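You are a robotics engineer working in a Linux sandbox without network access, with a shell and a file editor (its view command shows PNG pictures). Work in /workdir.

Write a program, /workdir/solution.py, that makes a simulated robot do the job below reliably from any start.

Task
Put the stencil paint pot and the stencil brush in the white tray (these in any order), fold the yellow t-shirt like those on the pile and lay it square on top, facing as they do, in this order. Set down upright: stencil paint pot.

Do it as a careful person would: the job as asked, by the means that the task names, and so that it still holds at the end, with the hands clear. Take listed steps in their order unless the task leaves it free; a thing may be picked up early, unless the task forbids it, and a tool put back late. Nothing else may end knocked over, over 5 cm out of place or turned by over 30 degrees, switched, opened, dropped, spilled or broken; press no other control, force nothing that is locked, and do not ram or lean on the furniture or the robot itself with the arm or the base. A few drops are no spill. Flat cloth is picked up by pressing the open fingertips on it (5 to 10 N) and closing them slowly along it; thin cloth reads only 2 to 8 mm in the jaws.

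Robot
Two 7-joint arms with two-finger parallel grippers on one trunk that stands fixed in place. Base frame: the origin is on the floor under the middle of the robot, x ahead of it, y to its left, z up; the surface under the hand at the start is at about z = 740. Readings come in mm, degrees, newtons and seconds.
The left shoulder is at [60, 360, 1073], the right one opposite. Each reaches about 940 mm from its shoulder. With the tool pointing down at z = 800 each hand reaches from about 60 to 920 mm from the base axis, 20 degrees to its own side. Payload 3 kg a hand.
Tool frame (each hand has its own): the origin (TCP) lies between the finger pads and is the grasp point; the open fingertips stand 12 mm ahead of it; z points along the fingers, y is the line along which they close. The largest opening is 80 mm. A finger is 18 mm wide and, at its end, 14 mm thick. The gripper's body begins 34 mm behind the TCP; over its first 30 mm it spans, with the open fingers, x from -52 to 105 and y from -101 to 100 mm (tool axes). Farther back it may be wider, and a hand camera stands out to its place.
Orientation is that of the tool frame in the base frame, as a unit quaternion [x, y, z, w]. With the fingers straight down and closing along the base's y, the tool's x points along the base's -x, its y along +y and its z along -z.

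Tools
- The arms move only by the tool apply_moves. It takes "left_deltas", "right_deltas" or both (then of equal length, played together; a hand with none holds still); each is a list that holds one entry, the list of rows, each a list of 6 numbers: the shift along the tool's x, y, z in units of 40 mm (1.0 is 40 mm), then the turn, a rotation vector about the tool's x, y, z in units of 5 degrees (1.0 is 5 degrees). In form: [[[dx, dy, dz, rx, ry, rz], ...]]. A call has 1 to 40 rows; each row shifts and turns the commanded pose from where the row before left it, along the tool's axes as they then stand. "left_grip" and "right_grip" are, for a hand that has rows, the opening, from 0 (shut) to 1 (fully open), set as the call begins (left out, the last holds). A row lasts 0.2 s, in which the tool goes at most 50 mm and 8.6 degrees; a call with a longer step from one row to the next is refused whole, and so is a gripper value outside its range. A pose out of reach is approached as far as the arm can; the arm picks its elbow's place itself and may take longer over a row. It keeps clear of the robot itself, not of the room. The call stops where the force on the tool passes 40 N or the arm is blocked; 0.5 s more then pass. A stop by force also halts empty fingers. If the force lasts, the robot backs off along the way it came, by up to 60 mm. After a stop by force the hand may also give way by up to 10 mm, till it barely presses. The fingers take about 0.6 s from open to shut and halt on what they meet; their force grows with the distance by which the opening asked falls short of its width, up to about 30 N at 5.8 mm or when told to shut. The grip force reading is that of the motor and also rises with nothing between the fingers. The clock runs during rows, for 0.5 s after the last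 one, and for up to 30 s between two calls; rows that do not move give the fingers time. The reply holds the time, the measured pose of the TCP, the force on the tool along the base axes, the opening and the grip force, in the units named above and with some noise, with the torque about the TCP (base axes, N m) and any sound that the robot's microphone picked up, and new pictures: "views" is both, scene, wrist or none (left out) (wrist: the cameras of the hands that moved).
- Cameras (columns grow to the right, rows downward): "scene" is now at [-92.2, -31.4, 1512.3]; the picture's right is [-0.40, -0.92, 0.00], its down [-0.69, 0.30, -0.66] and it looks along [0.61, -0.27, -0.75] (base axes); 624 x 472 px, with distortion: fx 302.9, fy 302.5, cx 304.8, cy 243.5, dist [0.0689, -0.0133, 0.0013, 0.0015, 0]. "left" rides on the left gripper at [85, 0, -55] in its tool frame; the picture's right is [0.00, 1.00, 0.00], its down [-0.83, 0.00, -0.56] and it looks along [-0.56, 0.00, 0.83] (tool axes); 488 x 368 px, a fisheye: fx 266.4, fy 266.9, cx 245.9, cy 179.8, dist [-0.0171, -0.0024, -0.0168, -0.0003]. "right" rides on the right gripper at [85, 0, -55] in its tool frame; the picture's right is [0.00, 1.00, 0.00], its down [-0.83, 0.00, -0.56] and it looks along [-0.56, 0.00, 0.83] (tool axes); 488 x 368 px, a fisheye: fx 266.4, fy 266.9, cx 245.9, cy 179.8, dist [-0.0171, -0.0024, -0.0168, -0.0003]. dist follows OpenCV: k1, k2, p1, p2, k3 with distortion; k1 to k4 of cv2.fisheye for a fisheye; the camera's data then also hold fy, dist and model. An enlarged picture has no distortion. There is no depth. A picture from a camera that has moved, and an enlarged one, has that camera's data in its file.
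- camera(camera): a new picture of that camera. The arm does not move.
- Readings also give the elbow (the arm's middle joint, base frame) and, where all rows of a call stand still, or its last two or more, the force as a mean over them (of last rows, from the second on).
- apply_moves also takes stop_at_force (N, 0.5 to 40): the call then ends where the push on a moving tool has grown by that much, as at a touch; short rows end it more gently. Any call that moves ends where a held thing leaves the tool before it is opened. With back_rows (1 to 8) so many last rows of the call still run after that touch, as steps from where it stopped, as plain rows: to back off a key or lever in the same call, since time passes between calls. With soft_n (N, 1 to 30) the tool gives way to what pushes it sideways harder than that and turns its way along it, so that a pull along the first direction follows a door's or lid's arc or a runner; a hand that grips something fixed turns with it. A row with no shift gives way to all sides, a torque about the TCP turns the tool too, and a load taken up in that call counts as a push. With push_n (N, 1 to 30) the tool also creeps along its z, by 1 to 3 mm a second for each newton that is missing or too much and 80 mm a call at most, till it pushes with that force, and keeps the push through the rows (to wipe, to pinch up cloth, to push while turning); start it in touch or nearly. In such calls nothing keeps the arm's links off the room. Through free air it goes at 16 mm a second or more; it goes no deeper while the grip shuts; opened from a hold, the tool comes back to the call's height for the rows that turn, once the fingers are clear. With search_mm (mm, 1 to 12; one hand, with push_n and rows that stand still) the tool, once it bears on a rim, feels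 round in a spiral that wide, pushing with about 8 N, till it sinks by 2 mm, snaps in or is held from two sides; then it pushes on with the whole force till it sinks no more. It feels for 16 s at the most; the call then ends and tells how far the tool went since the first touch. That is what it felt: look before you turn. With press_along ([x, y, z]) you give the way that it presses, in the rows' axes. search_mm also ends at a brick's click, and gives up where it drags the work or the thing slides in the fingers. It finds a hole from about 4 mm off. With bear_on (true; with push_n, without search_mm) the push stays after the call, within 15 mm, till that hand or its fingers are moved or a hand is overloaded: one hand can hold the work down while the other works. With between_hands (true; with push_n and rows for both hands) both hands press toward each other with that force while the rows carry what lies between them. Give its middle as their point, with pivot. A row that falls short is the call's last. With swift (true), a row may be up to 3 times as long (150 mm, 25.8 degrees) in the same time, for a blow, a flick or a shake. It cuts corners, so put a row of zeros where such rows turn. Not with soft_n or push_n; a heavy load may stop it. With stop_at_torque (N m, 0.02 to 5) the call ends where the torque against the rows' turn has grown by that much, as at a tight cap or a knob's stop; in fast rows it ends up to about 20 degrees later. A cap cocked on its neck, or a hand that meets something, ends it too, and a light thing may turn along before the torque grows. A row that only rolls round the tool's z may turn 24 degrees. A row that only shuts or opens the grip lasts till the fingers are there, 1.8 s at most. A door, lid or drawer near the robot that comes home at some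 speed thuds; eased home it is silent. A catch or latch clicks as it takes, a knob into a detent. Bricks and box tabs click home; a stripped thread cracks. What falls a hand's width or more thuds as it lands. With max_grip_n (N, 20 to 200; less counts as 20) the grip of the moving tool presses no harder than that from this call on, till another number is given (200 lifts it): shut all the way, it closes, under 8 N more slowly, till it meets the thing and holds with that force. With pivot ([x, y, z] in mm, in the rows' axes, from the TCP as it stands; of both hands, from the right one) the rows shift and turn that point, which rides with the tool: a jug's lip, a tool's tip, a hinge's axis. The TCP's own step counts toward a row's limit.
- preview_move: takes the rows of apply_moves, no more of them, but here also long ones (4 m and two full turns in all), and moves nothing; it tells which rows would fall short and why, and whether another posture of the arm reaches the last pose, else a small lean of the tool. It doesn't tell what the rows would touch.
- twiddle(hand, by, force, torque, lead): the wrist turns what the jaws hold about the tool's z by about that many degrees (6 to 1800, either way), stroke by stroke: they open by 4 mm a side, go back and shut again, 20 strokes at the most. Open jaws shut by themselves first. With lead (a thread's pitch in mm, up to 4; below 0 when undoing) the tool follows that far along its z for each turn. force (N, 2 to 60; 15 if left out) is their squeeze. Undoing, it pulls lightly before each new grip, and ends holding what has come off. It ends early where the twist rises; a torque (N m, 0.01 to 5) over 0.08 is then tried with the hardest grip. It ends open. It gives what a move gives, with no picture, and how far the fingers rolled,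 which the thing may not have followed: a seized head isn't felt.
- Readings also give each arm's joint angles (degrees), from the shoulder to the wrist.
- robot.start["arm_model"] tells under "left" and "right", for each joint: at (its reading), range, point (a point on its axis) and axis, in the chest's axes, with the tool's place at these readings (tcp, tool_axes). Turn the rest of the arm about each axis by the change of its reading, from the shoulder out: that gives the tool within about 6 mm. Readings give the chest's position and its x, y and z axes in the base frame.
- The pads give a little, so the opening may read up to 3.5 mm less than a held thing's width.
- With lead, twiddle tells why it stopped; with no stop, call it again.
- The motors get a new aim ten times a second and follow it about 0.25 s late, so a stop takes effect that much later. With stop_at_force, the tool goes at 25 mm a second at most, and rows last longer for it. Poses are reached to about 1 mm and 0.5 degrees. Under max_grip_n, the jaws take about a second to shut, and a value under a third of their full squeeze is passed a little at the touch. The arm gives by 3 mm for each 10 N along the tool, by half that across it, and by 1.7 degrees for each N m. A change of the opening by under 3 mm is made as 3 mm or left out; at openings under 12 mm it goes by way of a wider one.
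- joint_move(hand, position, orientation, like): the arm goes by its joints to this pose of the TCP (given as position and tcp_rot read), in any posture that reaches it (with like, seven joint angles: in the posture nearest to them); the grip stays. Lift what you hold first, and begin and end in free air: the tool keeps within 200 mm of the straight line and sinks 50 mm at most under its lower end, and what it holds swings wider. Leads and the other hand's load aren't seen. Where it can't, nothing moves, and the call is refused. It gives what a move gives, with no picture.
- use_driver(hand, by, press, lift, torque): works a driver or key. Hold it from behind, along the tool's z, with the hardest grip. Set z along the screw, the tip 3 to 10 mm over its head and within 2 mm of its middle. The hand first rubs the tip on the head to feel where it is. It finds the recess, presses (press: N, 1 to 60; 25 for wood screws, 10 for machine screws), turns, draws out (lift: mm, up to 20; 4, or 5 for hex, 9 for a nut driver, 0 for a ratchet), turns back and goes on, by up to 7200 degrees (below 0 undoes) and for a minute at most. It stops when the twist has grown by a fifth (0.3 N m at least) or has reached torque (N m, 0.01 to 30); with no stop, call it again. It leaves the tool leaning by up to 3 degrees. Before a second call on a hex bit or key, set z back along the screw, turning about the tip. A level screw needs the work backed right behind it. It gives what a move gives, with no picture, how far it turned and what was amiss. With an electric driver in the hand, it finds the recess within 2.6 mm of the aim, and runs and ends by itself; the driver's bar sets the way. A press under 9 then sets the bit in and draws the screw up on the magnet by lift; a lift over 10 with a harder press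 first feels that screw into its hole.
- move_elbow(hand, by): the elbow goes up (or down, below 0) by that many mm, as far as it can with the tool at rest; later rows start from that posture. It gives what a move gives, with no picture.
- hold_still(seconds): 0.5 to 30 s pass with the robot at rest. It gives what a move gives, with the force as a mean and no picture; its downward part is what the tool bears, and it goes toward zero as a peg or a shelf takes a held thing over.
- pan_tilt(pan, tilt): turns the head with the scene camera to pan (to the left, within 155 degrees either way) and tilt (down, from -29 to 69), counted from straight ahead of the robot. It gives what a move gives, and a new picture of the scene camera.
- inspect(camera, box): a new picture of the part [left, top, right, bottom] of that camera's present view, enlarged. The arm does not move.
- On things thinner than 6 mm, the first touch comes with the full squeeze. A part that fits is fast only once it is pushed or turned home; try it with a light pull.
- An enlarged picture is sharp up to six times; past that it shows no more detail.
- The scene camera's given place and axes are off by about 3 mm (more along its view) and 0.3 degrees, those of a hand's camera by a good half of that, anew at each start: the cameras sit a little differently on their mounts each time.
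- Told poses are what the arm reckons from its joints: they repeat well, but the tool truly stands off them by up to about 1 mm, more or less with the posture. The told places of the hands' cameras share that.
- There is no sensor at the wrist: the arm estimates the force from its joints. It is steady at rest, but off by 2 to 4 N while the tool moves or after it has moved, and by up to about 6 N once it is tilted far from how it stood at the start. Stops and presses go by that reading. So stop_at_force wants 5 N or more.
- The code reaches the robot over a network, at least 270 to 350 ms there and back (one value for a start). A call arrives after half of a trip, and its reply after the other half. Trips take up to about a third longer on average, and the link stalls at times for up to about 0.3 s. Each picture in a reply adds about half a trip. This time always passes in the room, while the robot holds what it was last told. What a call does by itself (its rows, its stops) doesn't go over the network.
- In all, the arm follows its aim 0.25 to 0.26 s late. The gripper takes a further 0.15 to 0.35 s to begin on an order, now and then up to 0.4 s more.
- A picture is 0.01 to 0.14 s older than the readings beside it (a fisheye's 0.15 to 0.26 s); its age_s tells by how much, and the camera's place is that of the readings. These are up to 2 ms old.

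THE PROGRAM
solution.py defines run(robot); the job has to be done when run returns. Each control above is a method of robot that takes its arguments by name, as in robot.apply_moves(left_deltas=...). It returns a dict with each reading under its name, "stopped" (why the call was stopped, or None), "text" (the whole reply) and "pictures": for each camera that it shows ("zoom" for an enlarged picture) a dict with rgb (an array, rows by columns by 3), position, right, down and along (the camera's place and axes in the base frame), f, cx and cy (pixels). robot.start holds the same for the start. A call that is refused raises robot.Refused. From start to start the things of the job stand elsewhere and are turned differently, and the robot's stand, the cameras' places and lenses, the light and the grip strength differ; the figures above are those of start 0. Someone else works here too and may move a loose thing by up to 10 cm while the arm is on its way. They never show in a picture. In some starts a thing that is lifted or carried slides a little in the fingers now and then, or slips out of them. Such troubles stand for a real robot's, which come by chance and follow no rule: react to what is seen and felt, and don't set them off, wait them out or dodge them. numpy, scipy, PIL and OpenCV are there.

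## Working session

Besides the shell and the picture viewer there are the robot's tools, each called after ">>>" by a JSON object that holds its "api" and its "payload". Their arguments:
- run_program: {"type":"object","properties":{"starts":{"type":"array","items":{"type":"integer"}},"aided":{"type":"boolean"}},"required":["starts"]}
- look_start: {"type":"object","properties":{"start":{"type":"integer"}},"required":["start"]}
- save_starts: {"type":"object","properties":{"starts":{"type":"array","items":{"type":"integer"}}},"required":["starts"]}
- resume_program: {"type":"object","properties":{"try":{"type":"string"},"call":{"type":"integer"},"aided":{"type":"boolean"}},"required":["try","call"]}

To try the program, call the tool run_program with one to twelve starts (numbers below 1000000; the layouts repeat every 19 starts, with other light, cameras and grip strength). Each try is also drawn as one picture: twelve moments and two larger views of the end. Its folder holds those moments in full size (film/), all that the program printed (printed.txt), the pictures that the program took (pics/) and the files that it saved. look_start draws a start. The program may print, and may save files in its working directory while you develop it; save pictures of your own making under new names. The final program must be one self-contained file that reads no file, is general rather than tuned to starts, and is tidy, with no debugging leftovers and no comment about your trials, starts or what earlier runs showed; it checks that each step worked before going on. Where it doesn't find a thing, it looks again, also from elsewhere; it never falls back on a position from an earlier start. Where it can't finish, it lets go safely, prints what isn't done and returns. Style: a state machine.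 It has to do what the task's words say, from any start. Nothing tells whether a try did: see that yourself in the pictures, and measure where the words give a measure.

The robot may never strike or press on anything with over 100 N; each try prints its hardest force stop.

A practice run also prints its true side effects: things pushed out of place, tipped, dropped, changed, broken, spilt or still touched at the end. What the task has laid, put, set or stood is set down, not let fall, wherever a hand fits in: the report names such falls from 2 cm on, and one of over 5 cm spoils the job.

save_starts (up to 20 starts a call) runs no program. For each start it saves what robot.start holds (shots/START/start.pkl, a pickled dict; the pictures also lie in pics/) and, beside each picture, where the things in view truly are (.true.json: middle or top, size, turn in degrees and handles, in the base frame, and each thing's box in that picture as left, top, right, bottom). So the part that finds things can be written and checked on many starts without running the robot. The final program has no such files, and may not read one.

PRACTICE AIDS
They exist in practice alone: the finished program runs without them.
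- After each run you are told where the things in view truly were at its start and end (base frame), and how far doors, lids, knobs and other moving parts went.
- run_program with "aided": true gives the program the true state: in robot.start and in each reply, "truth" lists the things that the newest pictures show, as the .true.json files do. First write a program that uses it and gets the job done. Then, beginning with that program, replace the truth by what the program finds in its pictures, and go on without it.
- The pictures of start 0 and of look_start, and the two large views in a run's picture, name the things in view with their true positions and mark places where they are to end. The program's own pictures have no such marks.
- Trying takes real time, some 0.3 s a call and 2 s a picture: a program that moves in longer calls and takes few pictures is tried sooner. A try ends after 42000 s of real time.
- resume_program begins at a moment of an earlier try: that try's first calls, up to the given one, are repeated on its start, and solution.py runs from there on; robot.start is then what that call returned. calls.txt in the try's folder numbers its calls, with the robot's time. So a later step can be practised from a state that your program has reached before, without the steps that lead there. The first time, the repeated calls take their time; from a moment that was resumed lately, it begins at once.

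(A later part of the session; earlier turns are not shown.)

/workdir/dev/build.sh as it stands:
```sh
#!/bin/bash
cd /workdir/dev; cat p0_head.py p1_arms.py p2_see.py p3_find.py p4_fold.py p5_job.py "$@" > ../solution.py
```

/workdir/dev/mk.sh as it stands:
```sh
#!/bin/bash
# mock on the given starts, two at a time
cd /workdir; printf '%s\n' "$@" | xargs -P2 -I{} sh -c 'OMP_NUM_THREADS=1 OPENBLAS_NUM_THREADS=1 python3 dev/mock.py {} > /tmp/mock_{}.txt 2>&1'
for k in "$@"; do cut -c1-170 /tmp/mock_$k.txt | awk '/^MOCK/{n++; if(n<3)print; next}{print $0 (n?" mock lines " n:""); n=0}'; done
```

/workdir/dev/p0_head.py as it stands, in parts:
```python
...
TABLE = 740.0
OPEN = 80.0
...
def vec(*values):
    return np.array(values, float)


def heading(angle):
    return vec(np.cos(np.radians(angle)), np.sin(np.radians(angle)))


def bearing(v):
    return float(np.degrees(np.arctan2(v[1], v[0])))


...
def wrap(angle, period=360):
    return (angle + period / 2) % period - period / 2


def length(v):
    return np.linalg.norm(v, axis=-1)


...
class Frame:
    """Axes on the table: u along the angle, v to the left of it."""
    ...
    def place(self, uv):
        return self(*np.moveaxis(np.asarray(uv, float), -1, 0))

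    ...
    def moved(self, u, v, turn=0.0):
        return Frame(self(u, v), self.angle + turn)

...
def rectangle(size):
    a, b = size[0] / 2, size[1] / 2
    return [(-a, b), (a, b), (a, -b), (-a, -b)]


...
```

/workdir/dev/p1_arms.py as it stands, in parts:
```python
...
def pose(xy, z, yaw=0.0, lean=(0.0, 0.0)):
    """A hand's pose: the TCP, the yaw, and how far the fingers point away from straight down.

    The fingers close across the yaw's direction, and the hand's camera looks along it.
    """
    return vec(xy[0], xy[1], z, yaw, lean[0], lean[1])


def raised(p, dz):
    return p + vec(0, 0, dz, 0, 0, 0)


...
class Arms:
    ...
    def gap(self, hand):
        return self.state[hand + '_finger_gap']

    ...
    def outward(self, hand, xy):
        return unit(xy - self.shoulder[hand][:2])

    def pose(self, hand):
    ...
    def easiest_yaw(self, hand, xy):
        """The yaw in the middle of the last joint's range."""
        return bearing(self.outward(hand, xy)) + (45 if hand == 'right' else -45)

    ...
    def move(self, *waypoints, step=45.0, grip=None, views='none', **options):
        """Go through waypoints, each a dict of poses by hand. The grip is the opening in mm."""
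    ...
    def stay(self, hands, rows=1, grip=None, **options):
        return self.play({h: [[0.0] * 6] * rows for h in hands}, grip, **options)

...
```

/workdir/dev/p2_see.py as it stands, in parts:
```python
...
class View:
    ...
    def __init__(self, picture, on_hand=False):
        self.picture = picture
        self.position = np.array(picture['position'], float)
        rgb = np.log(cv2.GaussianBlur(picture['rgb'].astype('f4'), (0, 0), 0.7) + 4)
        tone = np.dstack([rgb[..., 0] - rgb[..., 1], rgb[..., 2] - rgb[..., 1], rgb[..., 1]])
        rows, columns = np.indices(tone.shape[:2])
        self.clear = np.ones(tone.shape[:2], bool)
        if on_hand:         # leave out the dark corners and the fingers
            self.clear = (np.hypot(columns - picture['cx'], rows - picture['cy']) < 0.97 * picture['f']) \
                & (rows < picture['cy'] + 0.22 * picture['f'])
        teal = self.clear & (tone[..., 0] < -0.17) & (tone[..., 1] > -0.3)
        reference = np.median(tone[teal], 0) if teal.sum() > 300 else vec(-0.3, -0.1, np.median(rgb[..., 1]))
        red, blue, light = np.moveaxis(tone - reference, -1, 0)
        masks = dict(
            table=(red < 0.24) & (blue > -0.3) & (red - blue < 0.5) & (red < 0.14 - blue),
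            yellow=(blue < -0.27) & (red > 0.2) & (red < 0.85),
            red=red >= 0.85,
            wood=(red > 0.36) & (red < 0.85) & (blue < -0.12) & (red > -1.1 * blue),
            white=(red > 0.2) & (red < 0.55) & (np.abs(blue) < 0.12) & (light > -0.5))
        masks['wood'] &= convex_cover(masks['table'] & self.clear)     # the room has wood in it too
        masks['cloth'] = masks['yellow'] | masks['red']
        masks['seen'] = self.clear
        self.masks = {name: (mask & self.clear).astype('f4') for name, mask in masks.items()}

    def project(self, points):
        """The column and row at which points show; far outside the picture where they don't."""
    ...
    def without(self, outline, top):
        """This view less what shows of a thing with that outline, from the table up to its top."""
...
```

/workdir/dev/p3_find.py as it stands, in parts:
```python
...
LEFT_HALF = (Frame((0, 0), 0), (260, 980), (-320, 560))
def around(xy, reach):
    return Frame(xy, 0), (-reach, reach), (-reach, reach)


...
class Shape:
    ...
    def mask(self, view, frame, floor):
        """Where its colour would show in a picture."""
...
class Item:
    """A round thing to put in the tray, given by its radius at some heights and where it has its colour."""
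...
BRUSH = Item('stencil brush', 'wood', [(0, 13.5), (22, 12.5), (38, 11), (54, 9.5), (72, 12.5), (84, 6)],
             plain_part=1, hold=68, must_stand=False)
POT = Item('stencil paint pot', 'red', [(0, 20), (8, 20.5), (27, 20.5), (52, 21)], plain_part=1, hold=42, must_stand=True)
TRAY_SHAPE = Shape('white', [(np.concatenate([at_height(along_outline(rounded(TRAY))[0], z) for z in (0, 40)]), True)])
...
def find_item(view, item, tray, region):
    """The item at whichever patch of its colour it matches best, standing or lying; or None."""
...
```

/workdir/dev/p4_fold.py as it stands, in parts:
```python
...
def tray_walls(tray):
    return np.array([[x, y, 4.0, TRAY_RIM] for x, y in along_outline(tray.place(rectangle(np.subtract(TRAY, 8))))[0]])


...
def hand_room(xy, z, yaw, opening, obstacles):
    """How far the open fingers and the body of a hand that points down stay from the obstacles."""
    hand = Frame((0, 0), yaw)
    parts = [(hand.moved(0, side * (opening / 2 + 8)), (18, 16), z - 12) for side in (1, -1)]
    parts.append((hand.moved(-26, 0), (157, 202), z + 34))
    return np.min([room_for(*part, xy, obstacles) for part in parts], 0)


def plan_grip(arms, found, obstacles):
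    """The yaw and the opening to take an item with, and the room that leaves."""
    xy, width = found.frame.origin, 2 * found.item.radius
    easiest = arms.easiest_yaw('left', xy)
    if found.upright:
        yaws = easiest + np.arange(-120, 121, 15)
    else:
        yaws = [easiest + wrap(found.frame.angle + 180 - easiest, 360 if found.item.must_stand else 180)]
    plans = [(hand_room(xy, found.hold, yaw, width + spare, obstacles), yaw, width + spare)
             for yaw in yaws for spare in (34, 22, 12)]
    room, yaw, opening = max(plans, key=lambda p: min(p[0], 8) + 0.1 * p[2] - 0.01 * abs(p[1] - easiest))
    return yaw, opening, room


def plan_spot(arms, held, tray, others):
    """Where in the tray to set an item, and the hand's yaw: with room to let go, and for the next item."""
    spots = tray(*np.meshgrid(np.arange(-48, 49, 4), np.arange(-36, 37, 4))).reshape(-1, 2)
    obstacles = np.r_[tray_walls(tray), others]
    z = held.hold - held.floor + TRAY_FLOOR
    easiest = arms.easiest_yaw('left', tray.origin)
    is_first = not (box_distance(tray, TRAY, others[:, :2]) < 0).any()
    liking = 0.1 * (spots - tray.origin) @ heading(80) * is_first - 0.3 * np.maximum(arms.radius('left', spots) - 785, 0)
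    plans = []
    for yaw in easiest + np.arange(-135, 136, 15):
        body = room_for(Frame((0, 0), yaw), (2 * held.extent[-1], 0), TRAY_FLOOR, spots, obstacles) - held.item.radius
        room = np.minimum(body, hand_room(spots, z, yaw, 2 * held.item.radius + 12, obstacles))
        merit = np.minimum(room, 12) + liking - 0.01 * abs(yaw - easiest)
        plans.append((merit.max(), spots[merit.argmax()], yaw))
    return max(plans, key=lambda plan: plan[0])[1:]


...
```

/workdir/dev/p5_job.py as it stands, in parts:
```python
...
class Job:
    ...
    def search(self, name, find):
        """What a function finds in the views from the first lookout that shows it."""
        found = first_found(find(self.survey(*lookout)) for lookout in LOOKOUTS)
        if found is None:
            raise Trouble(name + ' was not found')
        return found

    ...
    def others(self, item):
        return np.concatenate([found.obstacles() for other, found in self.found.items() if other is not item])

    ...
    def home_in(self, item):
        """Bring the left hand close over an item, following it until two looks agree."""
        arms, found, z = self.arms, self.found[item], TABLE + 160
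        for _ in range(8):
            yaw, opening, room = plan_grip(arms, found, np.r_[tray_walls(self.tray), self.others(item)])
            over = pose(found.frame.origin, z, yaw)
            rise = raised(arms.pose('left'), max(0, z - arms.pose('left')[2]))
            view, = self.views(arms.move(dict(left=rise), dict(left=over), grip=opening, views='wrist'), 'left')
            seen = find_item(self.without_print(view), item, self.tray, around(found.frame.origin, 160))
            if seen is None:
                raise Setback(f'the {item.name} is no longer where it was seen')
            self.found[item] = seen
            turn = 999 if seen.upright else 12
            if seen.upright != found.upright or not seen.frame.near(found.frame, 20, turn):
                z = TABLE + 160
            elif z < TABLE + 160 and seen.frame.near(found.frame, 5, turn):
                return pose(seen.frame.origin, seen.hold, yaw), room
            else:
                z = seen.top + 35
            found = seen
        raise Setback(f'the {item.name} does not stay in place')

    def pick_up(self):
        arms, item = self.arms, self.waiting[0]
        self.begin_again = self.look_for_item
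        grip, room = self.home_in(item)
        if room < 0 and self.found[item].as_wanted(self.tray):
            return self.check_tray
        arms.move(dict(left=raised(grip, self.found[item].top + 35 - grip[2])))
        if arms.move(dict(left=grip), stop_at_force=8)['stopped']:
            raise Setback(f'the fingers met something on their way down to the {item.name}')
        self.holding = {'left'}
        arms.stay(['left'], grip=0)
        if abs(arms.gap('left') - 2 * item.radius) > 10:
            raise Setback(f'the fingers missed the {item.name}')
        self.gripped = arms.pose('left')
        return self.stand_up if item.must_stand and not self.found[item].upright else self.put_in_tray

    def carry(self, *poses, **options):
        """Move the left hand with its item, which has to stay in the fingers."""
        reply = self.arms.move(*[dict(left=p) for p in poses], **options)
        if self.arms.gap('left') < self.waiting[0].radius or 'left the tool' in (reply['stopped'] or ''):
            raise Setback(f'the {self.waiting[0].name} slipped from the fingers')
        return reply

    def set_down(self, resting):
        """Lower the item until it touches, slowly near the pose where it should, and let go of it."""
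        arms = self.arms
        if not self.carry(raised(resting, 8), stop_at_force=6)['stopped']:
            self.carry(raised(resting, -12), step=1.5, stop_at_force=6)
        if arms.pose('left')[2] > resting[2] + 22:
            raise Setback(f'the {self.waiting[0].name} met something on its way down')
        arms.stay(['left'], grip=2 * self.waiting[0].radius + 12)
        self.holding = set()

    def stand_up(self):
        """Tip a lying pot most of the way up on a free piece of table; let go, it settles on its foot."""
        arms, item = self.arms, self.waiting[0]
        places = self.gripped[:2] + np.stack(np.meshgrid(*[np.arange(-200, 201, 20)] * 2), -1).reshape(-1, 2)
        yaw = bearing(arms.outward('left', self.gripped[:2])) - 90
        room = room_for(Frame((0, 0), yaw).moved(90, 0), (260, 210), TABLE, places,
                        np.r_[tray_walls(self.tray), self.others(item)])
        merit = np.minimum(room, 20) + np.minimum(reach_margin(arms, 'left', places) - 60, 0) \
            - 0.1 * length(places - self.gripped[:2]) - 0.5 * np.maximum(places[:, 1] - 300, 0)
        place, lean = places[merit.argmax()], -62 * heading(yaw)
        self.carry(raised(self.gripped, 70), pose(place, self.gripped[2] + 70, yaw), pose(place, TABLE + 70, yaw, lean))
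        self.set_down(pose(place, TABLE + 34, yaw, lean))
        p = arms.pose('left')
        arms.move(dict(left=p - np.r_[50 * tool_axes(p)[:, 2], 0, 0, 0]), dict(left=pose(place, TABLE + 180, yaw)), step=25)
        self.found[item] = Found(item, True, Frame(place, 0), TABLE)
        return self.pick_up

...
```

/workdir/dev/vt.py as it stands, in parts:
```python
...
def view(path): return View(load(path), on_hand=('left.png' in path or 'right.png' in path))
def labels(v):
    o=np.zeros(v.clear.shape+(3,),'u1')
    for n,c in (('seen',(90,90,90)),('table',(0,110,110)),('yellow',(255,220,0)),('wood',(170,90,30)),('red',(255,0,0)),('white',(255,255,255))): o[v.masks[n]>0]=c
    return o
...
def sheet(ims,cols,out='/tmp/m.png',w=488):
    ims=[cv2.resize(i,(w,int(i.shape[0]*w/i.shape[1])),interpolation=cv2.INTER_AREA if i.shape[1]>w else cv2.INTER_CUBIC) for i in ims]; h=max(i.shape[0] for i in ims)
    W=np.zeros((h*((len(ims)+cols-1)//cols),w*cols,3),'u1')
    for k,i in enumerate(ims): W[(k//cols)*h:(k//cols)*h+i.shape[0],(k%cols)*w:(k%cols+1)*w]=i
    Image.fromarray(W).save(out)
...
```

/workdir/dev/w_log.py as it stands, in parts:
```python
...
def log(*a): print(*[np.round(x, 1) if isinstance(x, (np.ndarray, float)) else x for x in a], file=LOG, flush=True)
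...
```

```bash
cd /workdir && echo == 113; sed -n '/^   1[2-9] /,$p' runs/017_start113/log.txt | cut -c1-150 | sed 's/ q \[.*el \[[^]]*\]//' | head -95; echo == 111; grep -B6 -A3 "RAISED" runs/017_start111/log.txt | cut -c1-190; echo == 110;  grep -B12 -A8 "RAISED" runs/017_start110/log.txt | cut -c1-190| sed 's/ q \[.*el \[[^]]*\]//'
```

```text
== 113
   12 apply t 28.9 w52 | l 759 250 889 -57 0 1 F-2.2 gap 39.0 
   13 apply t 30.5 w55 | l 767 221 941 -57 -0 -0 F0.0 gap 80.0  left
   item stencil brush (True, '[759.2 251.2] 0.5') truth ([759.0, 250.0, 786.0], 0) ERR 1.2
tray [772.7 205.4] 77.0 [774.0, 205.0, 760.0]
STATE pick_up
   14 apply t 33.2 w60 | l 570 302 900 -51 0 0 F0.7 gap 76.0  left
   item stencil paint pot (True, '[571.1 300.7] 4.2') truth ([571.0, 301.0, 766.0], 0) ERR 0.3
   15 apply t 35.3 w63 | l 571 300 827 -51 -0 -0 F-2.0 gap 76.0  left
   item stencil paint pot (True, '[571.3 299.6] 5.8') truth ([571.0, 301.0, 766.0], 0) ERR 1.5
   16 apply t 36.6 w65 | l 572 299 827 -52 0 0 F-0.7 gap 76.0 
   17 apply t 39.2 w68 | l 571 300 782 -52 0 0 F-0.4 gap 76.0 
   18 apply t 41.3 w74 | l 571 300 782 -52 0 0 F-0.1 gap 41.2 
   19 apply t 45.4 w83 | l 565 173 802 -80 -12 69 F-0.6 gap 41.2 
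   20 apply t 46.8 w85 | l 564 174 802 -80 -12 69 F0.4 gap 70.2 
   21 apply t 49.8 w90 | l 564 174 940 -81 0 0 F-0.2 gap 70.2 
STATE look_for_item
   22 apply t 53.3 w97 | l 540 210 1099 0 -0 -0 F-1.2 gap 45.2 | r 570 -480 1100 -0 0 0 F0.9 gap 45.0 q [-4 -6 -9 -1
   item stencil paint pot (False, '[564.2 175.5] 283.3') truth ([563.0, 178.0, 761.0], 90) ERR 2.8
STATE pick_up
   23 apply t 58.5 w106 | l 564 175 900 103 0 0 F0.5 gap 76.2  left
   item stencil paint pot (False, '[563.8 179. ] 280.5') truth ([563.0, 178.0, 761.0], 90) ERR 1.2
   24 apply t 60.8 w111 | l 564 179 817 101 -0 -0 F0.9 gap 76.2  left
   item stencil paint pot (False, '[563.4 179.8] 280.3') truth ([563.0, 178.0, 761.0], 90) ERR 1.8
   25 apply t 62.1 w114 | l 563 179 817 101 0 0 F0.0 gap 76.2 
   26 apply t 65.4 w120 | l 563 180 762 101 -0 -0 F-0.9 gap 76.2 
   27 apply t 66.9 w123 | l 563 180 762 101 -0 -0 F-0.6 gap 40.4 
STATE stand_up
   28 apply t 75.3 w144 | l 563 180 810 -110 21 58 F-0.7 gap 40.4 
   29 apply t 77.3 w149 | l 562 180 781 -110 21 58 F-2.0 gap 40.4 
   30 apply t 80.1 w155 | l 563 180 771 -110 21 58 F-0.9 gap 40.4 STOP stopped in row 10 (left hand): the force
   31 apply t 81.7 w159 | l 563 180 771 -110 21 58 F-0.9 gap 54.4 
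   32 apply t 84.6 w164 | l 563 180 920 -110 0 0 F0.4 gap 54.4 
STATE pick_up
   33 apply t 87.6 w170 | l 563 180 900 -65 -0 0 F0.6 gap 76.4  left
   item stencil paint pot (True, '[561.9 183.4] 0.6') truth ([562.0, 184.0, 766.0], 0) ERR 0.6
   34 apply t 89.7 w175 | l 562 183 827 -64 -0 -0 F-0.1 gap 76.4  left
   item stencil paint pot (True, '[562.1 182.7] 5.6') truth ([562.0, 184.0, 766.0], 0) ERR 1.3
   35 apply t 91.0 w177 | l 562 183 827 -64 0 0 F2.3 gap 76.4 
   36 apply t 93.6 w181 | l 562 182 783 -65 0 0 F0.3 gap 76.4 
   37 apply t 95.8 w187 | l 562 183 783 -65 0 0 F0.2 gap 41.8 
STATE put_in_tray
   38 apply t 100.4 w198 | l 751 172 837 69 -0 -0 F-0.3 gap 21.8 STOP stopped in row 19 (left hand): the held t
RAISED Setback('the stencil paint pot slipped from the fingers')
   39 apply t 102.0 w201 | l 751 172 837 69 -0 -0 F-0.8 gap 0.0 | r 570 -480 1100 -0 0 0 F-0.2 gap 45.0 q [-4 -
   40 apply t 103.5 w203 | l 751 172 837 69 -0 -0 F-0.6 gap 22.0 
   41 apply t 104.9 w205 | l 751 172 940 69 -0 -0 F-1.1 gap 22.0 | r 570 -480 1100 0 0 0 F0.3 gap 45.0 q [-4 -5
STATE look_for_item
   42 apply t 107.9 w212 | l 540 210 1100 0 0 -0 F-0.8 gap 45.0 | r 570 -480 1100 -0 0 0 F-0.8 gap 45.0 q [-4 -
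   item stencil paint pot (False, '[762.3 173.8] -4.2') truth ([756.0, 174.0, 765.0], 90) ERR 6.3
STATE pick_up
   43 apply t 115.3 w224 | l 762 174 899 -184 -0 0 F-0.1 gap 76.0  left
   item stencil paint pot (False, '[743.3 175.8] 174.7') truth ([756.0, 174.0, 765.0], 90) ERR 12.8
   44 apply t 121.7 w236 | l 743 176 900 -5 0 -0 F-1.0 gap 76.0  left
   item stencil paint pot (False, '[762.8 173.9] -6.6') truth ([756.0, 174.0, 765.0], 90) ERR 6.8
   45 apply t 128.1 w247 | l 763 174 901 -186 -0 0 F1.2 gap 76.0  left
   item stencil paint pot (False, '[743.8 175.6] 174.6') truth ([756.0, 174.0, 765.0], 90) ERR 12.3
   46 apply t 134.5 w257 | l 744 176 900 -6 -0 -0 F0.5 gap 76.0  left
   item stencil paint pot (False, '[762.7 173.1] -7.8') truth ([756.0, 174.0, 765.0], 90) ERR 6.8
   47 apply t 140.9 w269 | l 763 173 900 -187 -0 0 F-1.5 gap 76.0  left
   item stencil paint pot (False, '[743.7 175.5] 174.4') truth ([756.0, 174.0, 765.0], 90) ERR 12.4
   48 apply t 147.4 w280 | l 744 175 901 -6 0 0 F-0.7 gap 76.0  left
   item stencil paint pot (False, '[762.6 173. ] -8.7') truth ([756.0, 174.0, 765.0], 90) ERR 6.7
   49 apply t 153.8 w291 | l 762 172 901 -188 0 0 F-0.4 gap 76.0  left
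   item stencil paint pot (False, '[744.1 176.2] 173.5') truth ([756.0, 174.0, 765.0], 90) ERR 12.1
   50 apply t 160.3 w302 | l 745 177 900 -7 -0 0 F0.1 gap 76.0  left
   item stencil paint pot (False, '[762.6 173.5] -7.3') truth ([756.0, 174.0, 765.0], 90) ERR 6.6
RAISED Setback('the stencil paint pot does not stay in place')
   51 apply t 162.1 w305 | l 745 177 900 -7 -0 0 F0.2 gap 76.0 | r 570 -480 1100 0 0 0 F0.6 gap 45.0 q [-4 -5 -
   52 apply t 163.1 w307 | l 744 177 940 -7 -0 0 F-2.0 gap 76.0 | r 570 -480 1100 0 0 0 F0.4 gap 45.0 q [-4 -5 
STATE look_for_item
   53 apply t 165.6 w312 | l 539 210 1100 0 0 -0 F-0.3 gap 45.0 | r 570 -480 1100 -0 -0 -0 F0.7 gap 45.0 q [-4 
   item stencil paint pot (False, '[760.5 174.3] -3.3') truth ([756.0, 174.0, 765.0], 90) ERR 4.5
STATE pick_up
   54 apply t 172.7 w323 | l 761 174 899 -183 -0 0 F-1.7 gap 76.0  left
   item stencil paint pot (False, '[744.8 175.8] 173.5') truth ([756.0, 174.0, 765.0], 90) ERR 11.3
   55 apply t 179.1 w334 | l 744 176 900 -7 0 -0 F-1.7 gap 76.0  left
   item stencil paint pot (False, '[762.3 173.4] -6.8') truth ([756.0, 174.0, 765.0], 90) ERR 6.3
   56 apply t 185.6 w343 | l 763 173 900 -187 0 0 F-0.5 gap 76.0  left
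   item stencil paint pot (False, '[743.5 176.2] 172.6') truth ([756.0, 174.0, 765.0], 90) ERR 12.7
   57 apply t 191.9 w353 | l 744 176 900 -8 0 -0 F-1.9 gap 76.0  left
   item stencil paint pot (False, '[763.  172.7] -8.0') truth ([756.0, 174.0, 765.0], 90) ERR 7.1
   58 apply t 198.3 w364 | l 763 173 900 -188 -0 0 F1.2 gap 76.0  left
   item stencil paint pot (False, '[743.7 176. ] 174.0') truth ([756.0, 174.0, 765.0], 90) ERR 12.5
   59 apply t 204.7 w374 | l 744 176 901 -6 0 -0 F-0.6 gap 76.0  left
   item stencil paint pot (False, '[761.9 172.6] -9.6') truth ([756.0, 174.0, 765.0], 90) ERR 6.0
   60 apply t 211.1 w384 | l 762 172 900 -189 -0 0 F-0.5 gap 76.0  left
   item stencil paint pot (False, '[743.6 176.5] 173.0') truth ([756.0, 174.0, 765.0], 90) ERR 12.6
   61 apply t 217.5 w393 | l 744 178 900 -7 -0 -0 F-0.5 gap 76.0  left
   item stencil paint pot (False, '[762.3 173.3] -7.1') truth ([756.0, 174.0, 765.0], 90) ERR 6.3
RAISED Setback('the stencil paint pot does not stay in place')
   62 apply t 219.2 w396 | l 744 177 901 -8 -0 -0 F-0.5 gap 76.0 | r 570 -480 1100 0 -0 -0 F0.1 gap 45.0 q [-4 
   63 apply t 220.3 w397 | l 744 177 940 -8 0 -0 F-0.6 gap 76.0 | r 570 -480 1100 0 -0 -0 F-0.1 gap 45.0 q [-4 
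STATE look_for_item
   64 apply t 222.8 w403 | l 540 209 1100 0 -0 -0 F1.3 gap 45.0 | r 570 -480 1100 0 0 -0 F-1.1 gap 45.0 q [-4 -
   item stencil paint pot (False, '[761.7 172.6] -4.3') truth ([756.0, 174.0, 765.0], 90) ERR 5.9
== 111
   26 apply t 64.8 w113 | l 516 85 764 36 -0 0 F-0.1 gap 40.8 q [ 16  32  13 -18  22] el [ 277 1299] 
STATE stand_up
   27 apply t 71.6 w128 | l 476 45 810 -121 32 53 F-3.3 gap 40.8 q [ 31  42  25 -69  88] el [ 194 1260] 
   28 apply t 73.5 w133 | l 476 46 782 -121 32 53 F-2.1 gap 40.8 q [ 32  45  24 -70  87] el [ 185 1242] 
   29 apply t 75.9 w139 | l 476 45 774 -121 32 53 F-0.5 gap 40.8 q [ 31  47  25 -71  87] el [ 185 1235] STOP stopped in row 8 (left hand): the force on the tool changed by as much
   30 apply t 77.1 w141 | l 476 45 774 -121 32 53 F-1.1 gap 53.7 q [ 31  47  25 -71  87] el [ 185 1235] STOP stopped in row 1 (left hand): the force on the tool passed its limit a
RAISED Setback('the arm was stopped in row 1 (left hand): the force on the tool passed its limit at 40 N (the readings are from after the stop); the commanded pose is now the measured one')
   31 apply t 78.5 w144 | l 476 45 774 -121 32 53 F-1.2 gap 53.7 q [ 31  47  25 -71  87] el [ 185 1235] | r 570 -480 1100 -0 0 -0 F-0.4 gap 45.0 q [-5 -5 -8 -1 65] el [-376 1395] 
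   32 apply t 79.7 w147 | l 476 45 766 -121 32 53 F-1.8 gap 53.7 q [ 32  48  24 -72  87] el [ 182 1229] 
   33 apply t 81.1 w149 | l 476 45 766 -121 32 53 F-1.9 gap 75.9 q [ 32  48  24 -72  87] el [ 182 1229] 
== 110
   9 apply t 24.2 w48 | l 824 189 813 -60 -0 0 F3.0 gap 23.2 STOP stopped in row 9 (left hand): the force on the tool changed by as much
   10 apply t 25.7 w50 | l 824 189 813 -60 -0 0 F3.2 gap 39.4 
STATE check_tray
   11 apply t 26.9 w51 | l 823 190 889 -60 -0 0 F0.4 gap 39.4 
   12 apply t 28.6 w55 | l 821 168 941 -61 0 -0 F2.0 gap 79.9  left
   item stencil brush (True, '[822.6 191. ] 6.2') truth ([825.0, 191.0, 786.0], 0) ERR 2.4
tray [823.4 152.9] -79.4 [826.0, 153.0, 760.0]
STATE pick_up
   13 apply t 32.0 w61 | l 534 60 900 -77 -0 0 F2.5 gap 75.9  left
   item stencil paint pot (True, '[532.5  62.9] 6.1') truth ([534.0, 64.0, 766.0], 0) ERR 1.9
   14 apply t 34.2 w65 | l 533 63 826 -77 -0 0 F-0.3 gap 75.9  left
   item stencil paint pot None truth ([588.0, 38.0, 766.0], 0) 
RAISED Setback('the stencil paint pot is no longer where it was seen')
   15 apply t 36.0 w67 | l 533 63 826 -77 -0 0 F-0.1 gap 75.9 
   16 apply t 37.4 w69 | l 533 63 941 -77 -0 0 F1.9 gap 75.9 
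STATE look_for_item
   17 apply t 40.7 w75 | l 540 210 1099 -0 0 0 F1.7 gap 44.8  scene right left
   item stencil paint pot (True, '[588.8  32.7] 7.8') truth ([588.0, 38.0, 766.0], 0) ERR 5.3
STATE pick_up
   18 apply t 45.2 w82 | l 588 32 900 -77 -0 -0 F1.0 gap 75.9  left
   item stencil paint pot (True, '[586.9  37.2] 4.9') truth ([588.0, 38.0, 766.0], 0) ERR 1.4
```

```bash
cd /workdir && ls runs/017_start113/pics | head -60 | tr '\n' ' '; cat dev/vt.py dev/st.py | head -80
```

```text
000_left.json 000_left.png 000_right.json 000_right.png 000_scene.json 000_scene.png 001_scene.json 001_scene.png 002_left.json 002_left.png 002_right.json 002_right.png 002_scene.json 002_scene.png 003_left.json 003_left.png 004_left.json 004_left.png 010_left.json 010_left.png 017_left.json 017_left.png 018_left.json 018_left.png 019_left.json 019_left.png 029_left.json 029_left.png 029_right.json 029_right.png 029_scene.json 029_scene.png 030_left.json 030_left.png 032_left.json 032_left.png 044_left.json 044_left.png 046_left.json 046_left.png 051_left.json 051_left.png 056_left.json 056_left.png 056_right.json 056_right.png 056_scene.json 056_scene.png 057_left.json 057_left.png 059_left.json 059_left.png 061_left.json 061_left.png 063_left.json 063_left.png 064_left.json 064_left.png 066_left.json 066_left.png import json,glob,sys,time
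from PIL import Image
src=''.join(open(f'/workdir/dev/{n}.py').read() for n in ('p0_head','p1_arms','p2_see','p3_find','p4_fold'))
DBG=0
exec(src)
def load(path):
    d=json.load(open(path.replace('.png','.json'))); d['rgb']=np.array(Image.open(path).convert('RGB')); return d
def view(path): return View(load(path), on_hand=('left.png' in path or 'right.png' in path))
def labels(v):
    o=np.zeros(v.clear.shape+(3,),'u1')
    for n,c in (('seen',(90,90,90)),('table',(0,110,110)),('yellow',(255,220,0)),('wood',(170,90,30)),('red',(255,0,0)),('white',(255,255,255))): o[v.masks[n]>0]=c
    return o
def draw(v,pts,z,im=None,c=(255,0,255)):
    im=v.picture['rgb'].copy() if im is None else im
    a,b=v.project(at_height(pts,z) if np.shape(pts)[-1]==2 else pts)
    for x,y in zip(a.ravel(),b.ravel()): cv2.circle(im,(int(round(x)),int(round(y))),1,c,-1)
    return im
def sheet(ims,cols,out='/tmp/m.png',w=488):
    ims=[cv2.resize(i,(w,int(i.shape[0]*w/i.shape[1])),interpolation=cv2.INTER_AREA if i.shape[1]>w else cv2.INTER_CUBIC) for i in ims]; h=max(i.shape[0] for i in ims)
    W=np.zeros((h*((len(ims)+cols-1)//cols),w*cols,3),'u1')
    for k,i in enumerate(ims): W[(k//cols)*h:(k//cols)*h+i.shape[0],(k%cols)*w:(k%cols+1)*w]=i
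    Image.fromarray(W).save(out)
def tframe(t):
    c = np.array(t['own_corners'])[:, :2]; h = (c[0]+c[1])/2
    return Frame(h, bearing(np.array(t['neck'][:2])-h))
from vt import *
import re
def ortho(paths,F,u0,u1,v0,v1,z,res=1.0):
    vs=[view(p) for p in paths]
    U,Vv=np.meshgrid(np.arange(u1,u0,-res),np.arange(v1,v0,-res),indexing='ij'); P=at_height(F(U,Vv),z)
    out=np.zeros(U.shape+(3,),'u1'); best=np.zeros(U.shape)
    for v in vs:
        a,b=v.project(P); w=v.weight(P)*(v.sample('seen',P)>0.5)
        im=cv2.remap(v.picture['rgb'],a.astype('f4'),b.astype('f4'),cv2.INTER_CUBIC); im=np.clip(im*(165/np.percentile(v.picture['rgb'][...,1],90)),0,255).astype('u1')
        out[w>best]=im[w>best]; best=np.maximum(best,w)
    return out
def fits(d):
    o={}
    for l in open(d+'/log.txt'):
        m=re.match(r'(?:FIT )?(\w+) \[ *(\S+) +(\S+?) *\] (\S+)',l)
        if m and (l.startswith('FIT') or l.startswith('pile')): o[m[1]]=Frame((float(m[2]),float(m[3])),float(m[4]))
    return o
def label(im,t): im=im.copy(); cv2.putText(im,t,(3,14),0,0.5,(255,255,255),1); return im
def outline(im,corners,u1,v1,res=1.0):
    cv2.polylines(im,[np.array([((v1-v)/res,(u1-u)/res) for u,v in corners]).round().astype('i4')],True,(255,0,255),1); return im
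```

```bash
cd /workdir/dev && rm -f /tmp/m.png; cat > t21.py <<'EOF'
from st import *
d='/workdir/runs/017_start113/pics/'
ims=[]
for n in ('056_left','057_left','059_left','030_left','032_left','046_left'):
    v=view(d+n+'.png'); c=(756,174,765) if int(n[:3])>50 else (563,180,762)
    a,b=v.project(np.array([c],float)); a,b=int(a[0]),int(b[0]); R=35 if n=='056_left' else 80
    crop=lambda im: cv2.getRectSubPix(im,(2*R,2*R),(a,b))
    ims+= [crop(v.picture['rgb']),crop(labels(v))]
sheet(ims,6,w=240)
EOF
python3 t21.py
```

```text
(no output)
```

View /tmp/m.png

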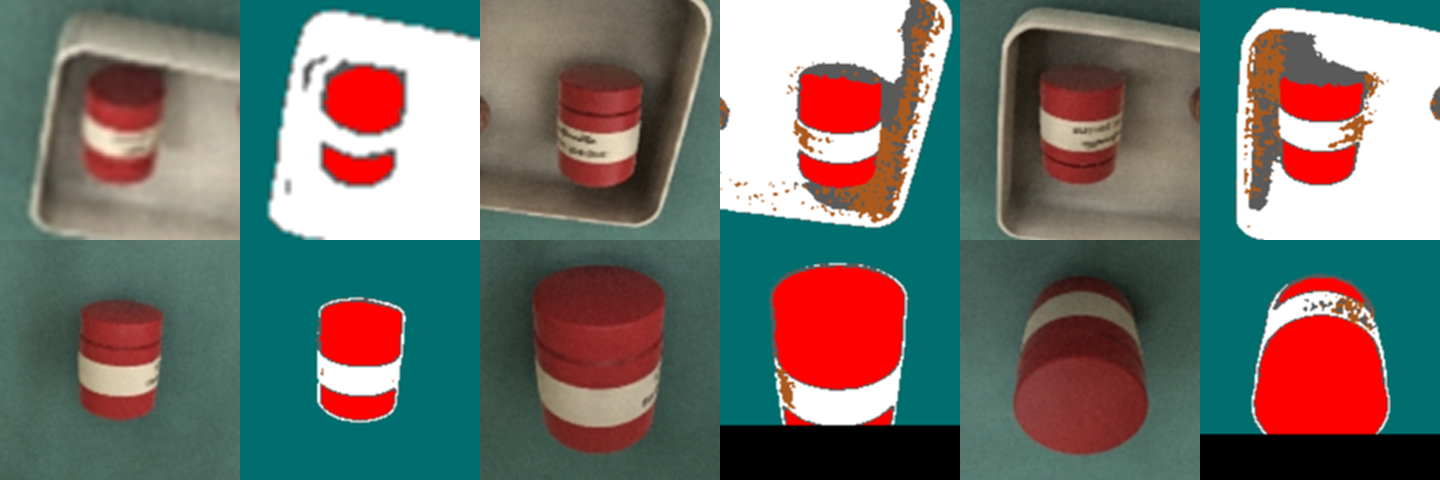

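```bash
cd /workdir/dev && cat > t22.py <<'EOF'
from st import *
d='/workdir/runs/017_start113/pics/'
def tone(p):
    rgb = np.log(cv2.GaussianBlur(p['rgb'].astype('f4'), (0, 0), 0.7) + 4)
    t = np.dstack([rgb[..., 0] - rgb[..., 1], rgb[..., 2] - rgb[..., 1], rgb[..., 1]])
    teal=(t[...,0]<-0.17)&(t[...,1]>-0.3); return t-np.median(t[teal],0), np.median(t[teal],0)
for n,pts in (('057_left',[(120,80),(120,95),(120,170),(110,195),(180,150),(60,100),(3,120)]),('059_left',[(120,75),(120,100),(120,170),(60,60),(130,55),(180,150),(237,105)])):
    v=view(d+n+'.png'); a,b=v.project(np.array([(756,174,765)],float)); a,b=int(a[0]),int(b[0]); T,ref=tone(v.picture); print(n,'ref',ref.round(2))
    for x,y in pts:
        X,Y=int(a-80+x*2/3),int(b-80+y*2/3); print((x,y),v.picture['rgb'][Y-1:Y+2,X-1:X+2].mean((0,1)).round(),T[Y-1:Y+2,X-1:X+2].mean((0,1)).round(2))
EOF
python3 t22.py; cat t15.py | head -30
```

```text
057_left ref [-0.3  -0.09  4.8 ]
(120, 80) [89. 47. 40.] [ 0.89 -0.06 -0.86]
(120, 95) [142.  51.  49.] [ 1.28  0.05 -0.8 ]
(120, 170) [161.  56.  55.] [ 1.31  0.07 -0.71]
(110, 195) [62. 50. 41.] [ 0.49 -0.09 -0.81]
(180, 150) [60. 51. 40.] [ 0.46 -0.12 -0.8 ]
(60, 100) [117. 106.  89.] [ 0.39 -0.08 -0.1 ]
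(3, 120) [107.  72.  58.] [ 0.67 -0.11 -0.45]
059_left ref [-0.31 -0.1   4.74]
(120, 75) [75. 47. 40.] [ 0.75 -0.04 -0.81]
(120, 100) [144.  43.  42.] [ 1.46  0.08 -0.89]
(120, 170) [125.  40.  38.] [ 1.41  0.03 -0.99]
(60, 60) [40. 33. 24.] [ 0.48 -0.17 -1.11]
(130, 55) [73. 66. 59.] [ 0.4   0.   -0.48]
(180, 150) [127. 114.  95.] [ 0.41 -0.08  0.03]
(237, 105) [96. 68. 55.] [ 0.65 -0.1  -0.48]
from st import *
import time
def tr(T): t=T['white tray']; return Frame(t['centre'][:2],t['yaw'])
def err(f,t):
    if f is None: return 'NONE'
    return '%s%4.1f'%('' if f.upright else 'LYING',length(f.frame.origin-t['centre'][:2]))
for s in range(19,31):
    d=f'/workdir/runs/007_start{s}'; J=lambda n: json.load(open(d+f'/truth_{n}.json'))
    T=J('survey'); sh=tframe(T['yellow t-shirt']); t0=time.time(); out=[str(s)]
    for nm in ('002_scene','002_left'):
        v=view(d+f'/pics/{nm}.png'); v=v.without(sh.moved(264,0).place(rectangle((130,130))),TABLE+3)
        f=find_tray(v,LEFT_HALF); out+=[nm[4:8],'tray', 'NONE' if f is None else '%4.1f %4.1f'%(length(f.origin-tr(T).origin),wrap(f.angle-tr(T).angle,180))]
        out+=[err(find_item(v,i,tr(T),LEFT_HALF),T[i.name]) for i in (BRUSH,POT)]
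    L=sorted(glob.glob(d+'/pics/*_left.png'))[2:]
    T=J('tray'); f=find_tray(view(L[0]),around(tr(T).origin,200)); out+=['| near tray %4.1f %4.1f'%(length(f.origin-tr(T).origin),wrap(f.angle-tr(T).angle,180))]
    for it,tag,k in ((BRUSH,'ush',1),(POT,'pot',7)):
        for j,st_ in ((0,'above'),(1,'near'),(5,'done')):
            if k+j>=len(L): continue
            try: T=J(tag+'_'+st_)
            except: continue
            out+=[st_[:2],err(find_item(view(L[k+j]),it,tr(T),around(vec(*T[it.name]['centre'][:2])+(20,10),150)),T[it.name])]
        if k+4<len(L):
            f=find_tray(view(L[k+4]),around(tr(T).origin,200)); out+=['T', 'NONE' if f is None else '%4.1f %4.1f'%(length(f.origin-tr(T).origin),wrap(f.angle-tr(T).angle,180))]
    print(*out,'%.0fs'%(time.time()-t0),flush=True)
```

```bash
cd /workdir/dev && rm -f /tmp/m.png; cat > t21.py <<'EOF'
from st import *
d='/workdir/runs/017_start113/pics/'
ims=[]
for n in ('057_left','059_left','030_left','032_left','046_left','018_left'):
    v=view(d+n+'.png'); k=int(n[:3]); F,fl,sh=(Frame((756,174),-7),744,POT.lying) if k>50 else (Frame((562,184),0),740,POT.standing) if k==46 else (Frame((571,301),0),740,POT.standing) if k==18 else (Frame((563,178),280),740,POT.lying)
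    a,b=v.project(np.array([[*F.origin,765]],float)); a,b=int(a[0]),int(b[0]); R=60 if k not in (32,46) else 90
    m=sh.mask(v,F,fl); im=v.picture['rgb'].copy(); im[m>cv2.erode(m,np.ones((3,3)))]=(0,255,255)
    ims+= [cv2.getRectSubPix(im,(2*R,2*R),(a,b))]
sheet(ims,6,w=240)
EOF
python3 t21.py
```

```text
(no output)
```

View /tmp/m.png

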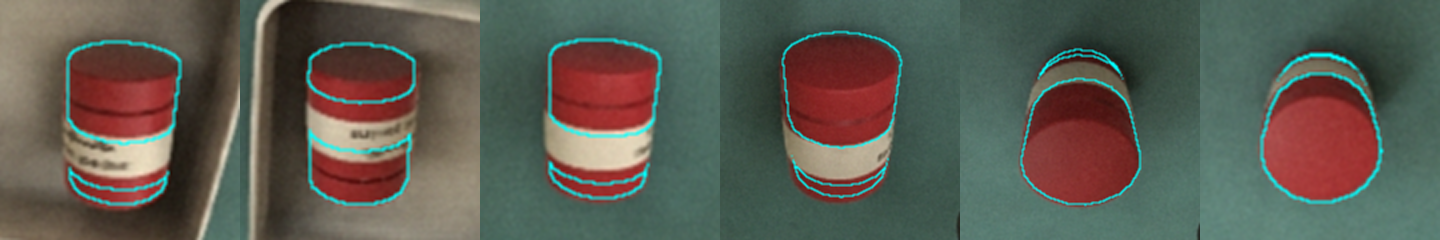

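```bash
cd /workdir/dev && python3 - <<'EOF'
p='p2_see.py'; s=open(p).read()
s=s.replace("red=red >= 0.85,","red=(red >= 0.85) | (red + 2 * np.minimum(blue, 0) > 0.58),")
open(p,'w').write(s)
p='p3_find.py'; s=open(p).read()
s=s.replace("""POT = Item('stencil paint pot', 'red', [(0, 20), (8, 20.5), (27, 20.5), (52, 21)], plain_part=1, hold=42, must_stand=True)""",
"""POT = Item('stencil paint pot', 'red', [(0, 20), (11.5, 20.5), (30.5, 20.5), (52, 21)],
           plain_part=1, hold=42, must_stand=True)""")
open(p,'w').write(s)
EOF
cat > t23.py <<'EOF'
# replay item finds from logs: pictures in order vs truth in log
from st import *
import sys
from multiprocessing import Pool
def job(d):
    L=open(d+'/log.txt').read().split('\n'); pics=sorted(glob.glob(d+'/pics/*_left.png'))[1:]; i=-1; out=[]
    m=re.search(r'^tray \[ *(\S+) +(\S+?) *\] (\S+)','\n'.join(L),re.M); tray=Frame((float(m[1]),float(m[2])),float(m[3])); survey=False; sh=None
    for l in L:
        if re.match(r' +\d+ apply',l) and l.rstrip().endswith('left'): i+=1; survey='scene' in l
        m=re.match(r' +fit \[ *(\S+) +(\S+?) *\] (\S+)',l)
        if m and sh is None: sh=Frame((float(m[1]),float(m[2])),float(m[3]))
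        m=re.match(r" +item (.*?) (None|\(.*?\)) truth \(\[(.*?)\], (\d+)\)",l)
        if m and (WHICH=='all' or (WHICH=='lying')==(int(m[4])>45)):
            it=POT if 'pot' in m[1] else BRUSH; c=np.array(eval(m[3]))
            if WHICH!='all' and it is not POT: continue
            v=view(pics[i]).without(sh.moved(264,0).place(rectangle((130,130))),TABLE+6)
            f=find_item(v,it,tray,LEFT_HALF if survey else around(c[:2]+(8,-6),160))
            out.append(('S' if survey else '')+('None' if f is None else ('%s%.0f'%('u' if f.upright else 'L%d:'%wrap(f.frame.angle),length(f.frame.origin-c[:2])))+('!' if f.upright!=(int(m[4])<45) else '')))
    return d[-3:]+' '+' '.join(out)
WHICH=sys.argv[1]
with Pool(2) as p: print('\n'.join(p.map(job,sorted(sum((glob.glob(f'/workdir/runs/{r}_*') for r in sys.argv[2:]),[])))))
EOF
time OMP_NUM_THREADS=1 python3 t23.py lying 017; OMP_NUM_THREADS=1 python3 t23.py up 016 017
```

```text
107 SL-84:2 L-86:1 L-86:2
108 SL-33:2 L-31:0 L-31:2 SL-32:2 L-30:1 L-31:2
109 SL-112:1 L-112:1 L-112:1
110 SL-87:3 L-89:2 L-89:3
111 SL-145:4 L-145:4 L-145:3
112 SL-115:5 L-114:3 L-114:3
113 SL-80:2 L-78:2 L-80:2 SL-7:2 L-7:2 L-6:3 L-6:2 L-6:3 L-8:2 L-7:2 L-7:2 L-7:3 SL-7:2 L-7:2 L-7:3 L-7:2 L-7:4 L-6:2 L-6:3 L-7:2 L-7:3 SL-5:2 L-6:2 L-7:2 L-7:2 L-8:1 L-6:2 L-8:2 L-6:2 L-7:2 SL-7:2 L-6:2 L-8:1 L-6:2 L-8:2 L-6:2 L-7:3 SL-6:3
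100 Su6 u5 u6 u8
101 Su2 u1 u1 u2
102 Su2 u1 u1 u1
103 Su8 u3 u3 u5
104 Su1 u1 u1 Su1 u0 u1 u1
105 Su2 u1 u0 u1
106 Su2 u3 u2 u1
t95 Su1 u2 u2 u2
t96 Su4 u2 u2 u4
t97 Su3 u3 u2 u3
t98 Su2 u2 u1 u1
t99 Su5 u2 u1 u2
107 Su1 u1 u1 u0 u0 u1
108 Su3 u2 u1 u3 u2 u1
109 Su1 u2 u2 u1 u7 u2 u2 u1
110 Su3 u2 u1 Su4 u2 u1 u2 u2 u2
111 Su3 u3 u2 Su4 u3 u3 u4
112 Su4 u2 u2 u3 u2 u3
113 Su1 u1 u1 u1 u1
real	0m8.948s
user	0m10.755s
sys	0m0.162s
```

```bash
cd /workdir/dev && python3 - <<'EOF'
p='p3_find.py'; s=open(p).read()
a=s.index('def plan_grip'); b=s.index('def plan_spot')
s=s[:a].rstrip('\n')+'\n\n\n'+s[b:] if False else s
open(p,'w').write(s)
import re
for p in ('p3_find.py','p4_fold.py'):
    s=open(p).read()
    if 'def plan_grip' in s:
        a=s.index('def plan_grip'); b=s.index('def plan_spot')
        s=s[:a]+'''def plan_grip(arms, found, obstacles, liked_yaw):
    """The yaw and the opening to take an item with, and the room that leaves."""
    item, xy, angle = found.item, found.frame.origin, found.frame.angle
    easiest = arms.easiest_yaw('left', xy)
    if found.upright:
        grips = [(yaw, 2 * item.radius, 0.01 * abs(yaw - liked_yaw)) for yaw in easiest + np.arange(-135, 136, 15)]
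    elif item.must_stand:       # across it with the camera at its top, or for want of room by its ends
        grips = [(easiest + wrap(angle + 180 - easiest), 2 * item.radius, 0),
                 (easiest + wrap(angle + 90 - easiest, 180), item.length, 9)]
    else:
        grips = [(easiest + wrap(angle - easiest, 180), 2 * item.radius, 0)]
    plans = []
    for yaw, width, dislike in grips:
        for opening in np.minimum(width + vec(34, 22, 12), OPEN):
            room = hand_room(xy, found.hold, yaw, opening, obstacles)
            plans.append((min(room, 8) + 0.1 * (opening - width) - dislike, yaw, opening, room))
    return max(plans)[1:]


'''+s[b:]
        open(p,'w').write(s); print(p)
p='p5_job.py'; s=open(p).read()
s=s.replace('''            yaw, opening, room = plan_grip(arms, found, np.r_[tray_walls(self.tray), self.others(item)])
''','''            _, last_yaw = plan_spot(arms, found, self.tray, self.others(item))
            yaw, opening, room = plan_grip(arms, found, np.r_[tray_walls(self.tray), self.others(item)], last_yaw)
''')
s=s.replace("if abs(arms.gap('left') - 2 * item.radius) > 10:","if not 2 * item.radius - 10 < arms.gap('left') < min(2 * item.radius + 14, item.length + 4):")
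s=s.replace("arms.stay(['left'], grip=2 * self.waiting[0].radius + 12)","arms.stay(['left'], grip=arms.gap('left') + 14)")
s=s.replace('''        """Tip a lying pot most of the way up on a free piece of table; let go, it settles on its foot."""
''','''        """Tip a lying pot most of the way up on a free piece of table; let go, it settles on its foot.

        Held by its ends it is only laid there, to be taken anew.
        """
''')
s=s.replace('''        place, lean = places[merit.argmax()], -62 * heading(yaw)
        self.carry(raised(self.gripped, 70), pose(place, self.gripped[2] + 70, yaw), pose(place, TABLE + 70, yaw, lean))
        self.set_down(pose(place, TABLE + 34, yaw, lean))
''','''        by_ends = arms.gap('left') > item.radius + item.length / 2
        place, lean, z = places[merit.argmax()], (0 if by_ends else -62) * heading(yaw), TABLE + (23 if by_ends else 33)
        self.carry(raised(self.gripped, 55), pose(place, self.gripped[2] + 55, yaw), pose(place, TABLE + 65, yaw, lean))
        self.set_down(pose(place, z, yaw, lean))
''')
open(p,'w').write(s)
EOF
cat > h_tip2.py <<'EOF'
def HOOK(s, name, nxt):
    if name == 'pick_up' and s.waiting[0] is POT and not hasattr(s, 'tipped'):
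        s.tipped = 1; a = s.arms; g = s.gripped
        xy = plan_spot(a, s.found[POT], s.tray, s.others(POT))[0]
        yaw = bearing(a.outward('left', xy)) - 90 + (START % 3 - 1)*25 + (180 if 0 else 0)
        xy = xy + 12*heading(START*77)
        # lean with the hand away from the brush
        yaw = bearing(s.found[BRUSH].frame.origin - xy) + 180 + (START % 3 - 1)*35
        yaw = a.easiest_yaw('left', xy) + wrap(yaw - a.easiest_yaw('left', xy))
        lean = -50*heading(yaw)
        s.carry(raised(g, 70), pose(g[:2], g[2]+70, yaw, lean), pose(xy, TABLE+85, yaw, lean))
        a.stay(['left'], grip=70); s.holding = set(); p = a.pose('left')
        a.move(dict(left=raised(p, 80)), dict(left=pose(xy, TABLE+200, yaw)))
        return s.look_for_item
    return None if nxt == s.prepare_fold else nxt
EOF
./build.sh w_log.py h_tip2.py && ./mk.sh 0 1 5 8 9 12
```

```text
Not done: fold the t-shirt; lay the t-shirt square on the pile
start 0 calls 30 t 67 elbow y (347, 3, 1398) z (1122, 20, 'left')
MOCK call 22 left [752. 118. 910.] err 37 [ 30.  88.  -4.   6. -34. 109. -64.]
MOCK call 22 left [752. 118. 915.] err 193 [ 29.  99.  -2.   6. -33. 118. -71.]
Not done: fold the t-shirt; lay the t-shirt square on the pile mock lines 63
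start 1 calls 29 t 55 elbow y (396, 24, 946) z (942, 22, 'left')
Not done: fold the t-shirt; lay the t-shirt square on the pile
start 5 calls 28 t 53 elbow y (360, 4, 1367) z (1094, 19, 'left')
Setback: the stencil paint pot is not in the tray as it should be
Setback: the stencil paint pot is not in the tray as it should be
Setback: the stencil paint pot is not in the tray as it should be
Setback: the stencil paint pot is not in the tray as it should be
Setback: the stencil paint pot is not in the tray as it should be
Setback: the stencil paint pot is not in the tray as it should be
Stopping: too many attempts to pick up
Not done: put the stencil paint pot in the tray; fold the t-shirt; lay the t-shirt square on the pile
start 8 calls 80 t 160 elbow y (357, 70, 1398) z (1072, 19, 'left')
Setback: the stencil paint pot is not in the tray as it should be
Setback: the stencil paint pot is not in the tray as it should be
Setback: the stencil paint pot is not in the tray as it should be
Setback: the stencil paint pot is not in the tray as it should be
Setback: the stencil paint pot is not in the tray as it should be
Setback: the stencil paint pot is not in the tray as it should be
Stopping: too many attempts to pick up
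Not done: put the stencil paint pot in the tray; fold the t-shirt; lay the t-shirt square on the pile
start 9 calls 81 t 164 elbow y (376, 66, 1314) z (1244, 10, 'left')
Not done: fold the t-shirt; lay the t-shirt square on the pile
start 12 calls 36 t 70 elbow y (396, 35, 1295) z (1203, 6, 'left')Traceback (most recent call last):
  File "<stdin>", line 2, in <module>
ValueError: substring not found
```

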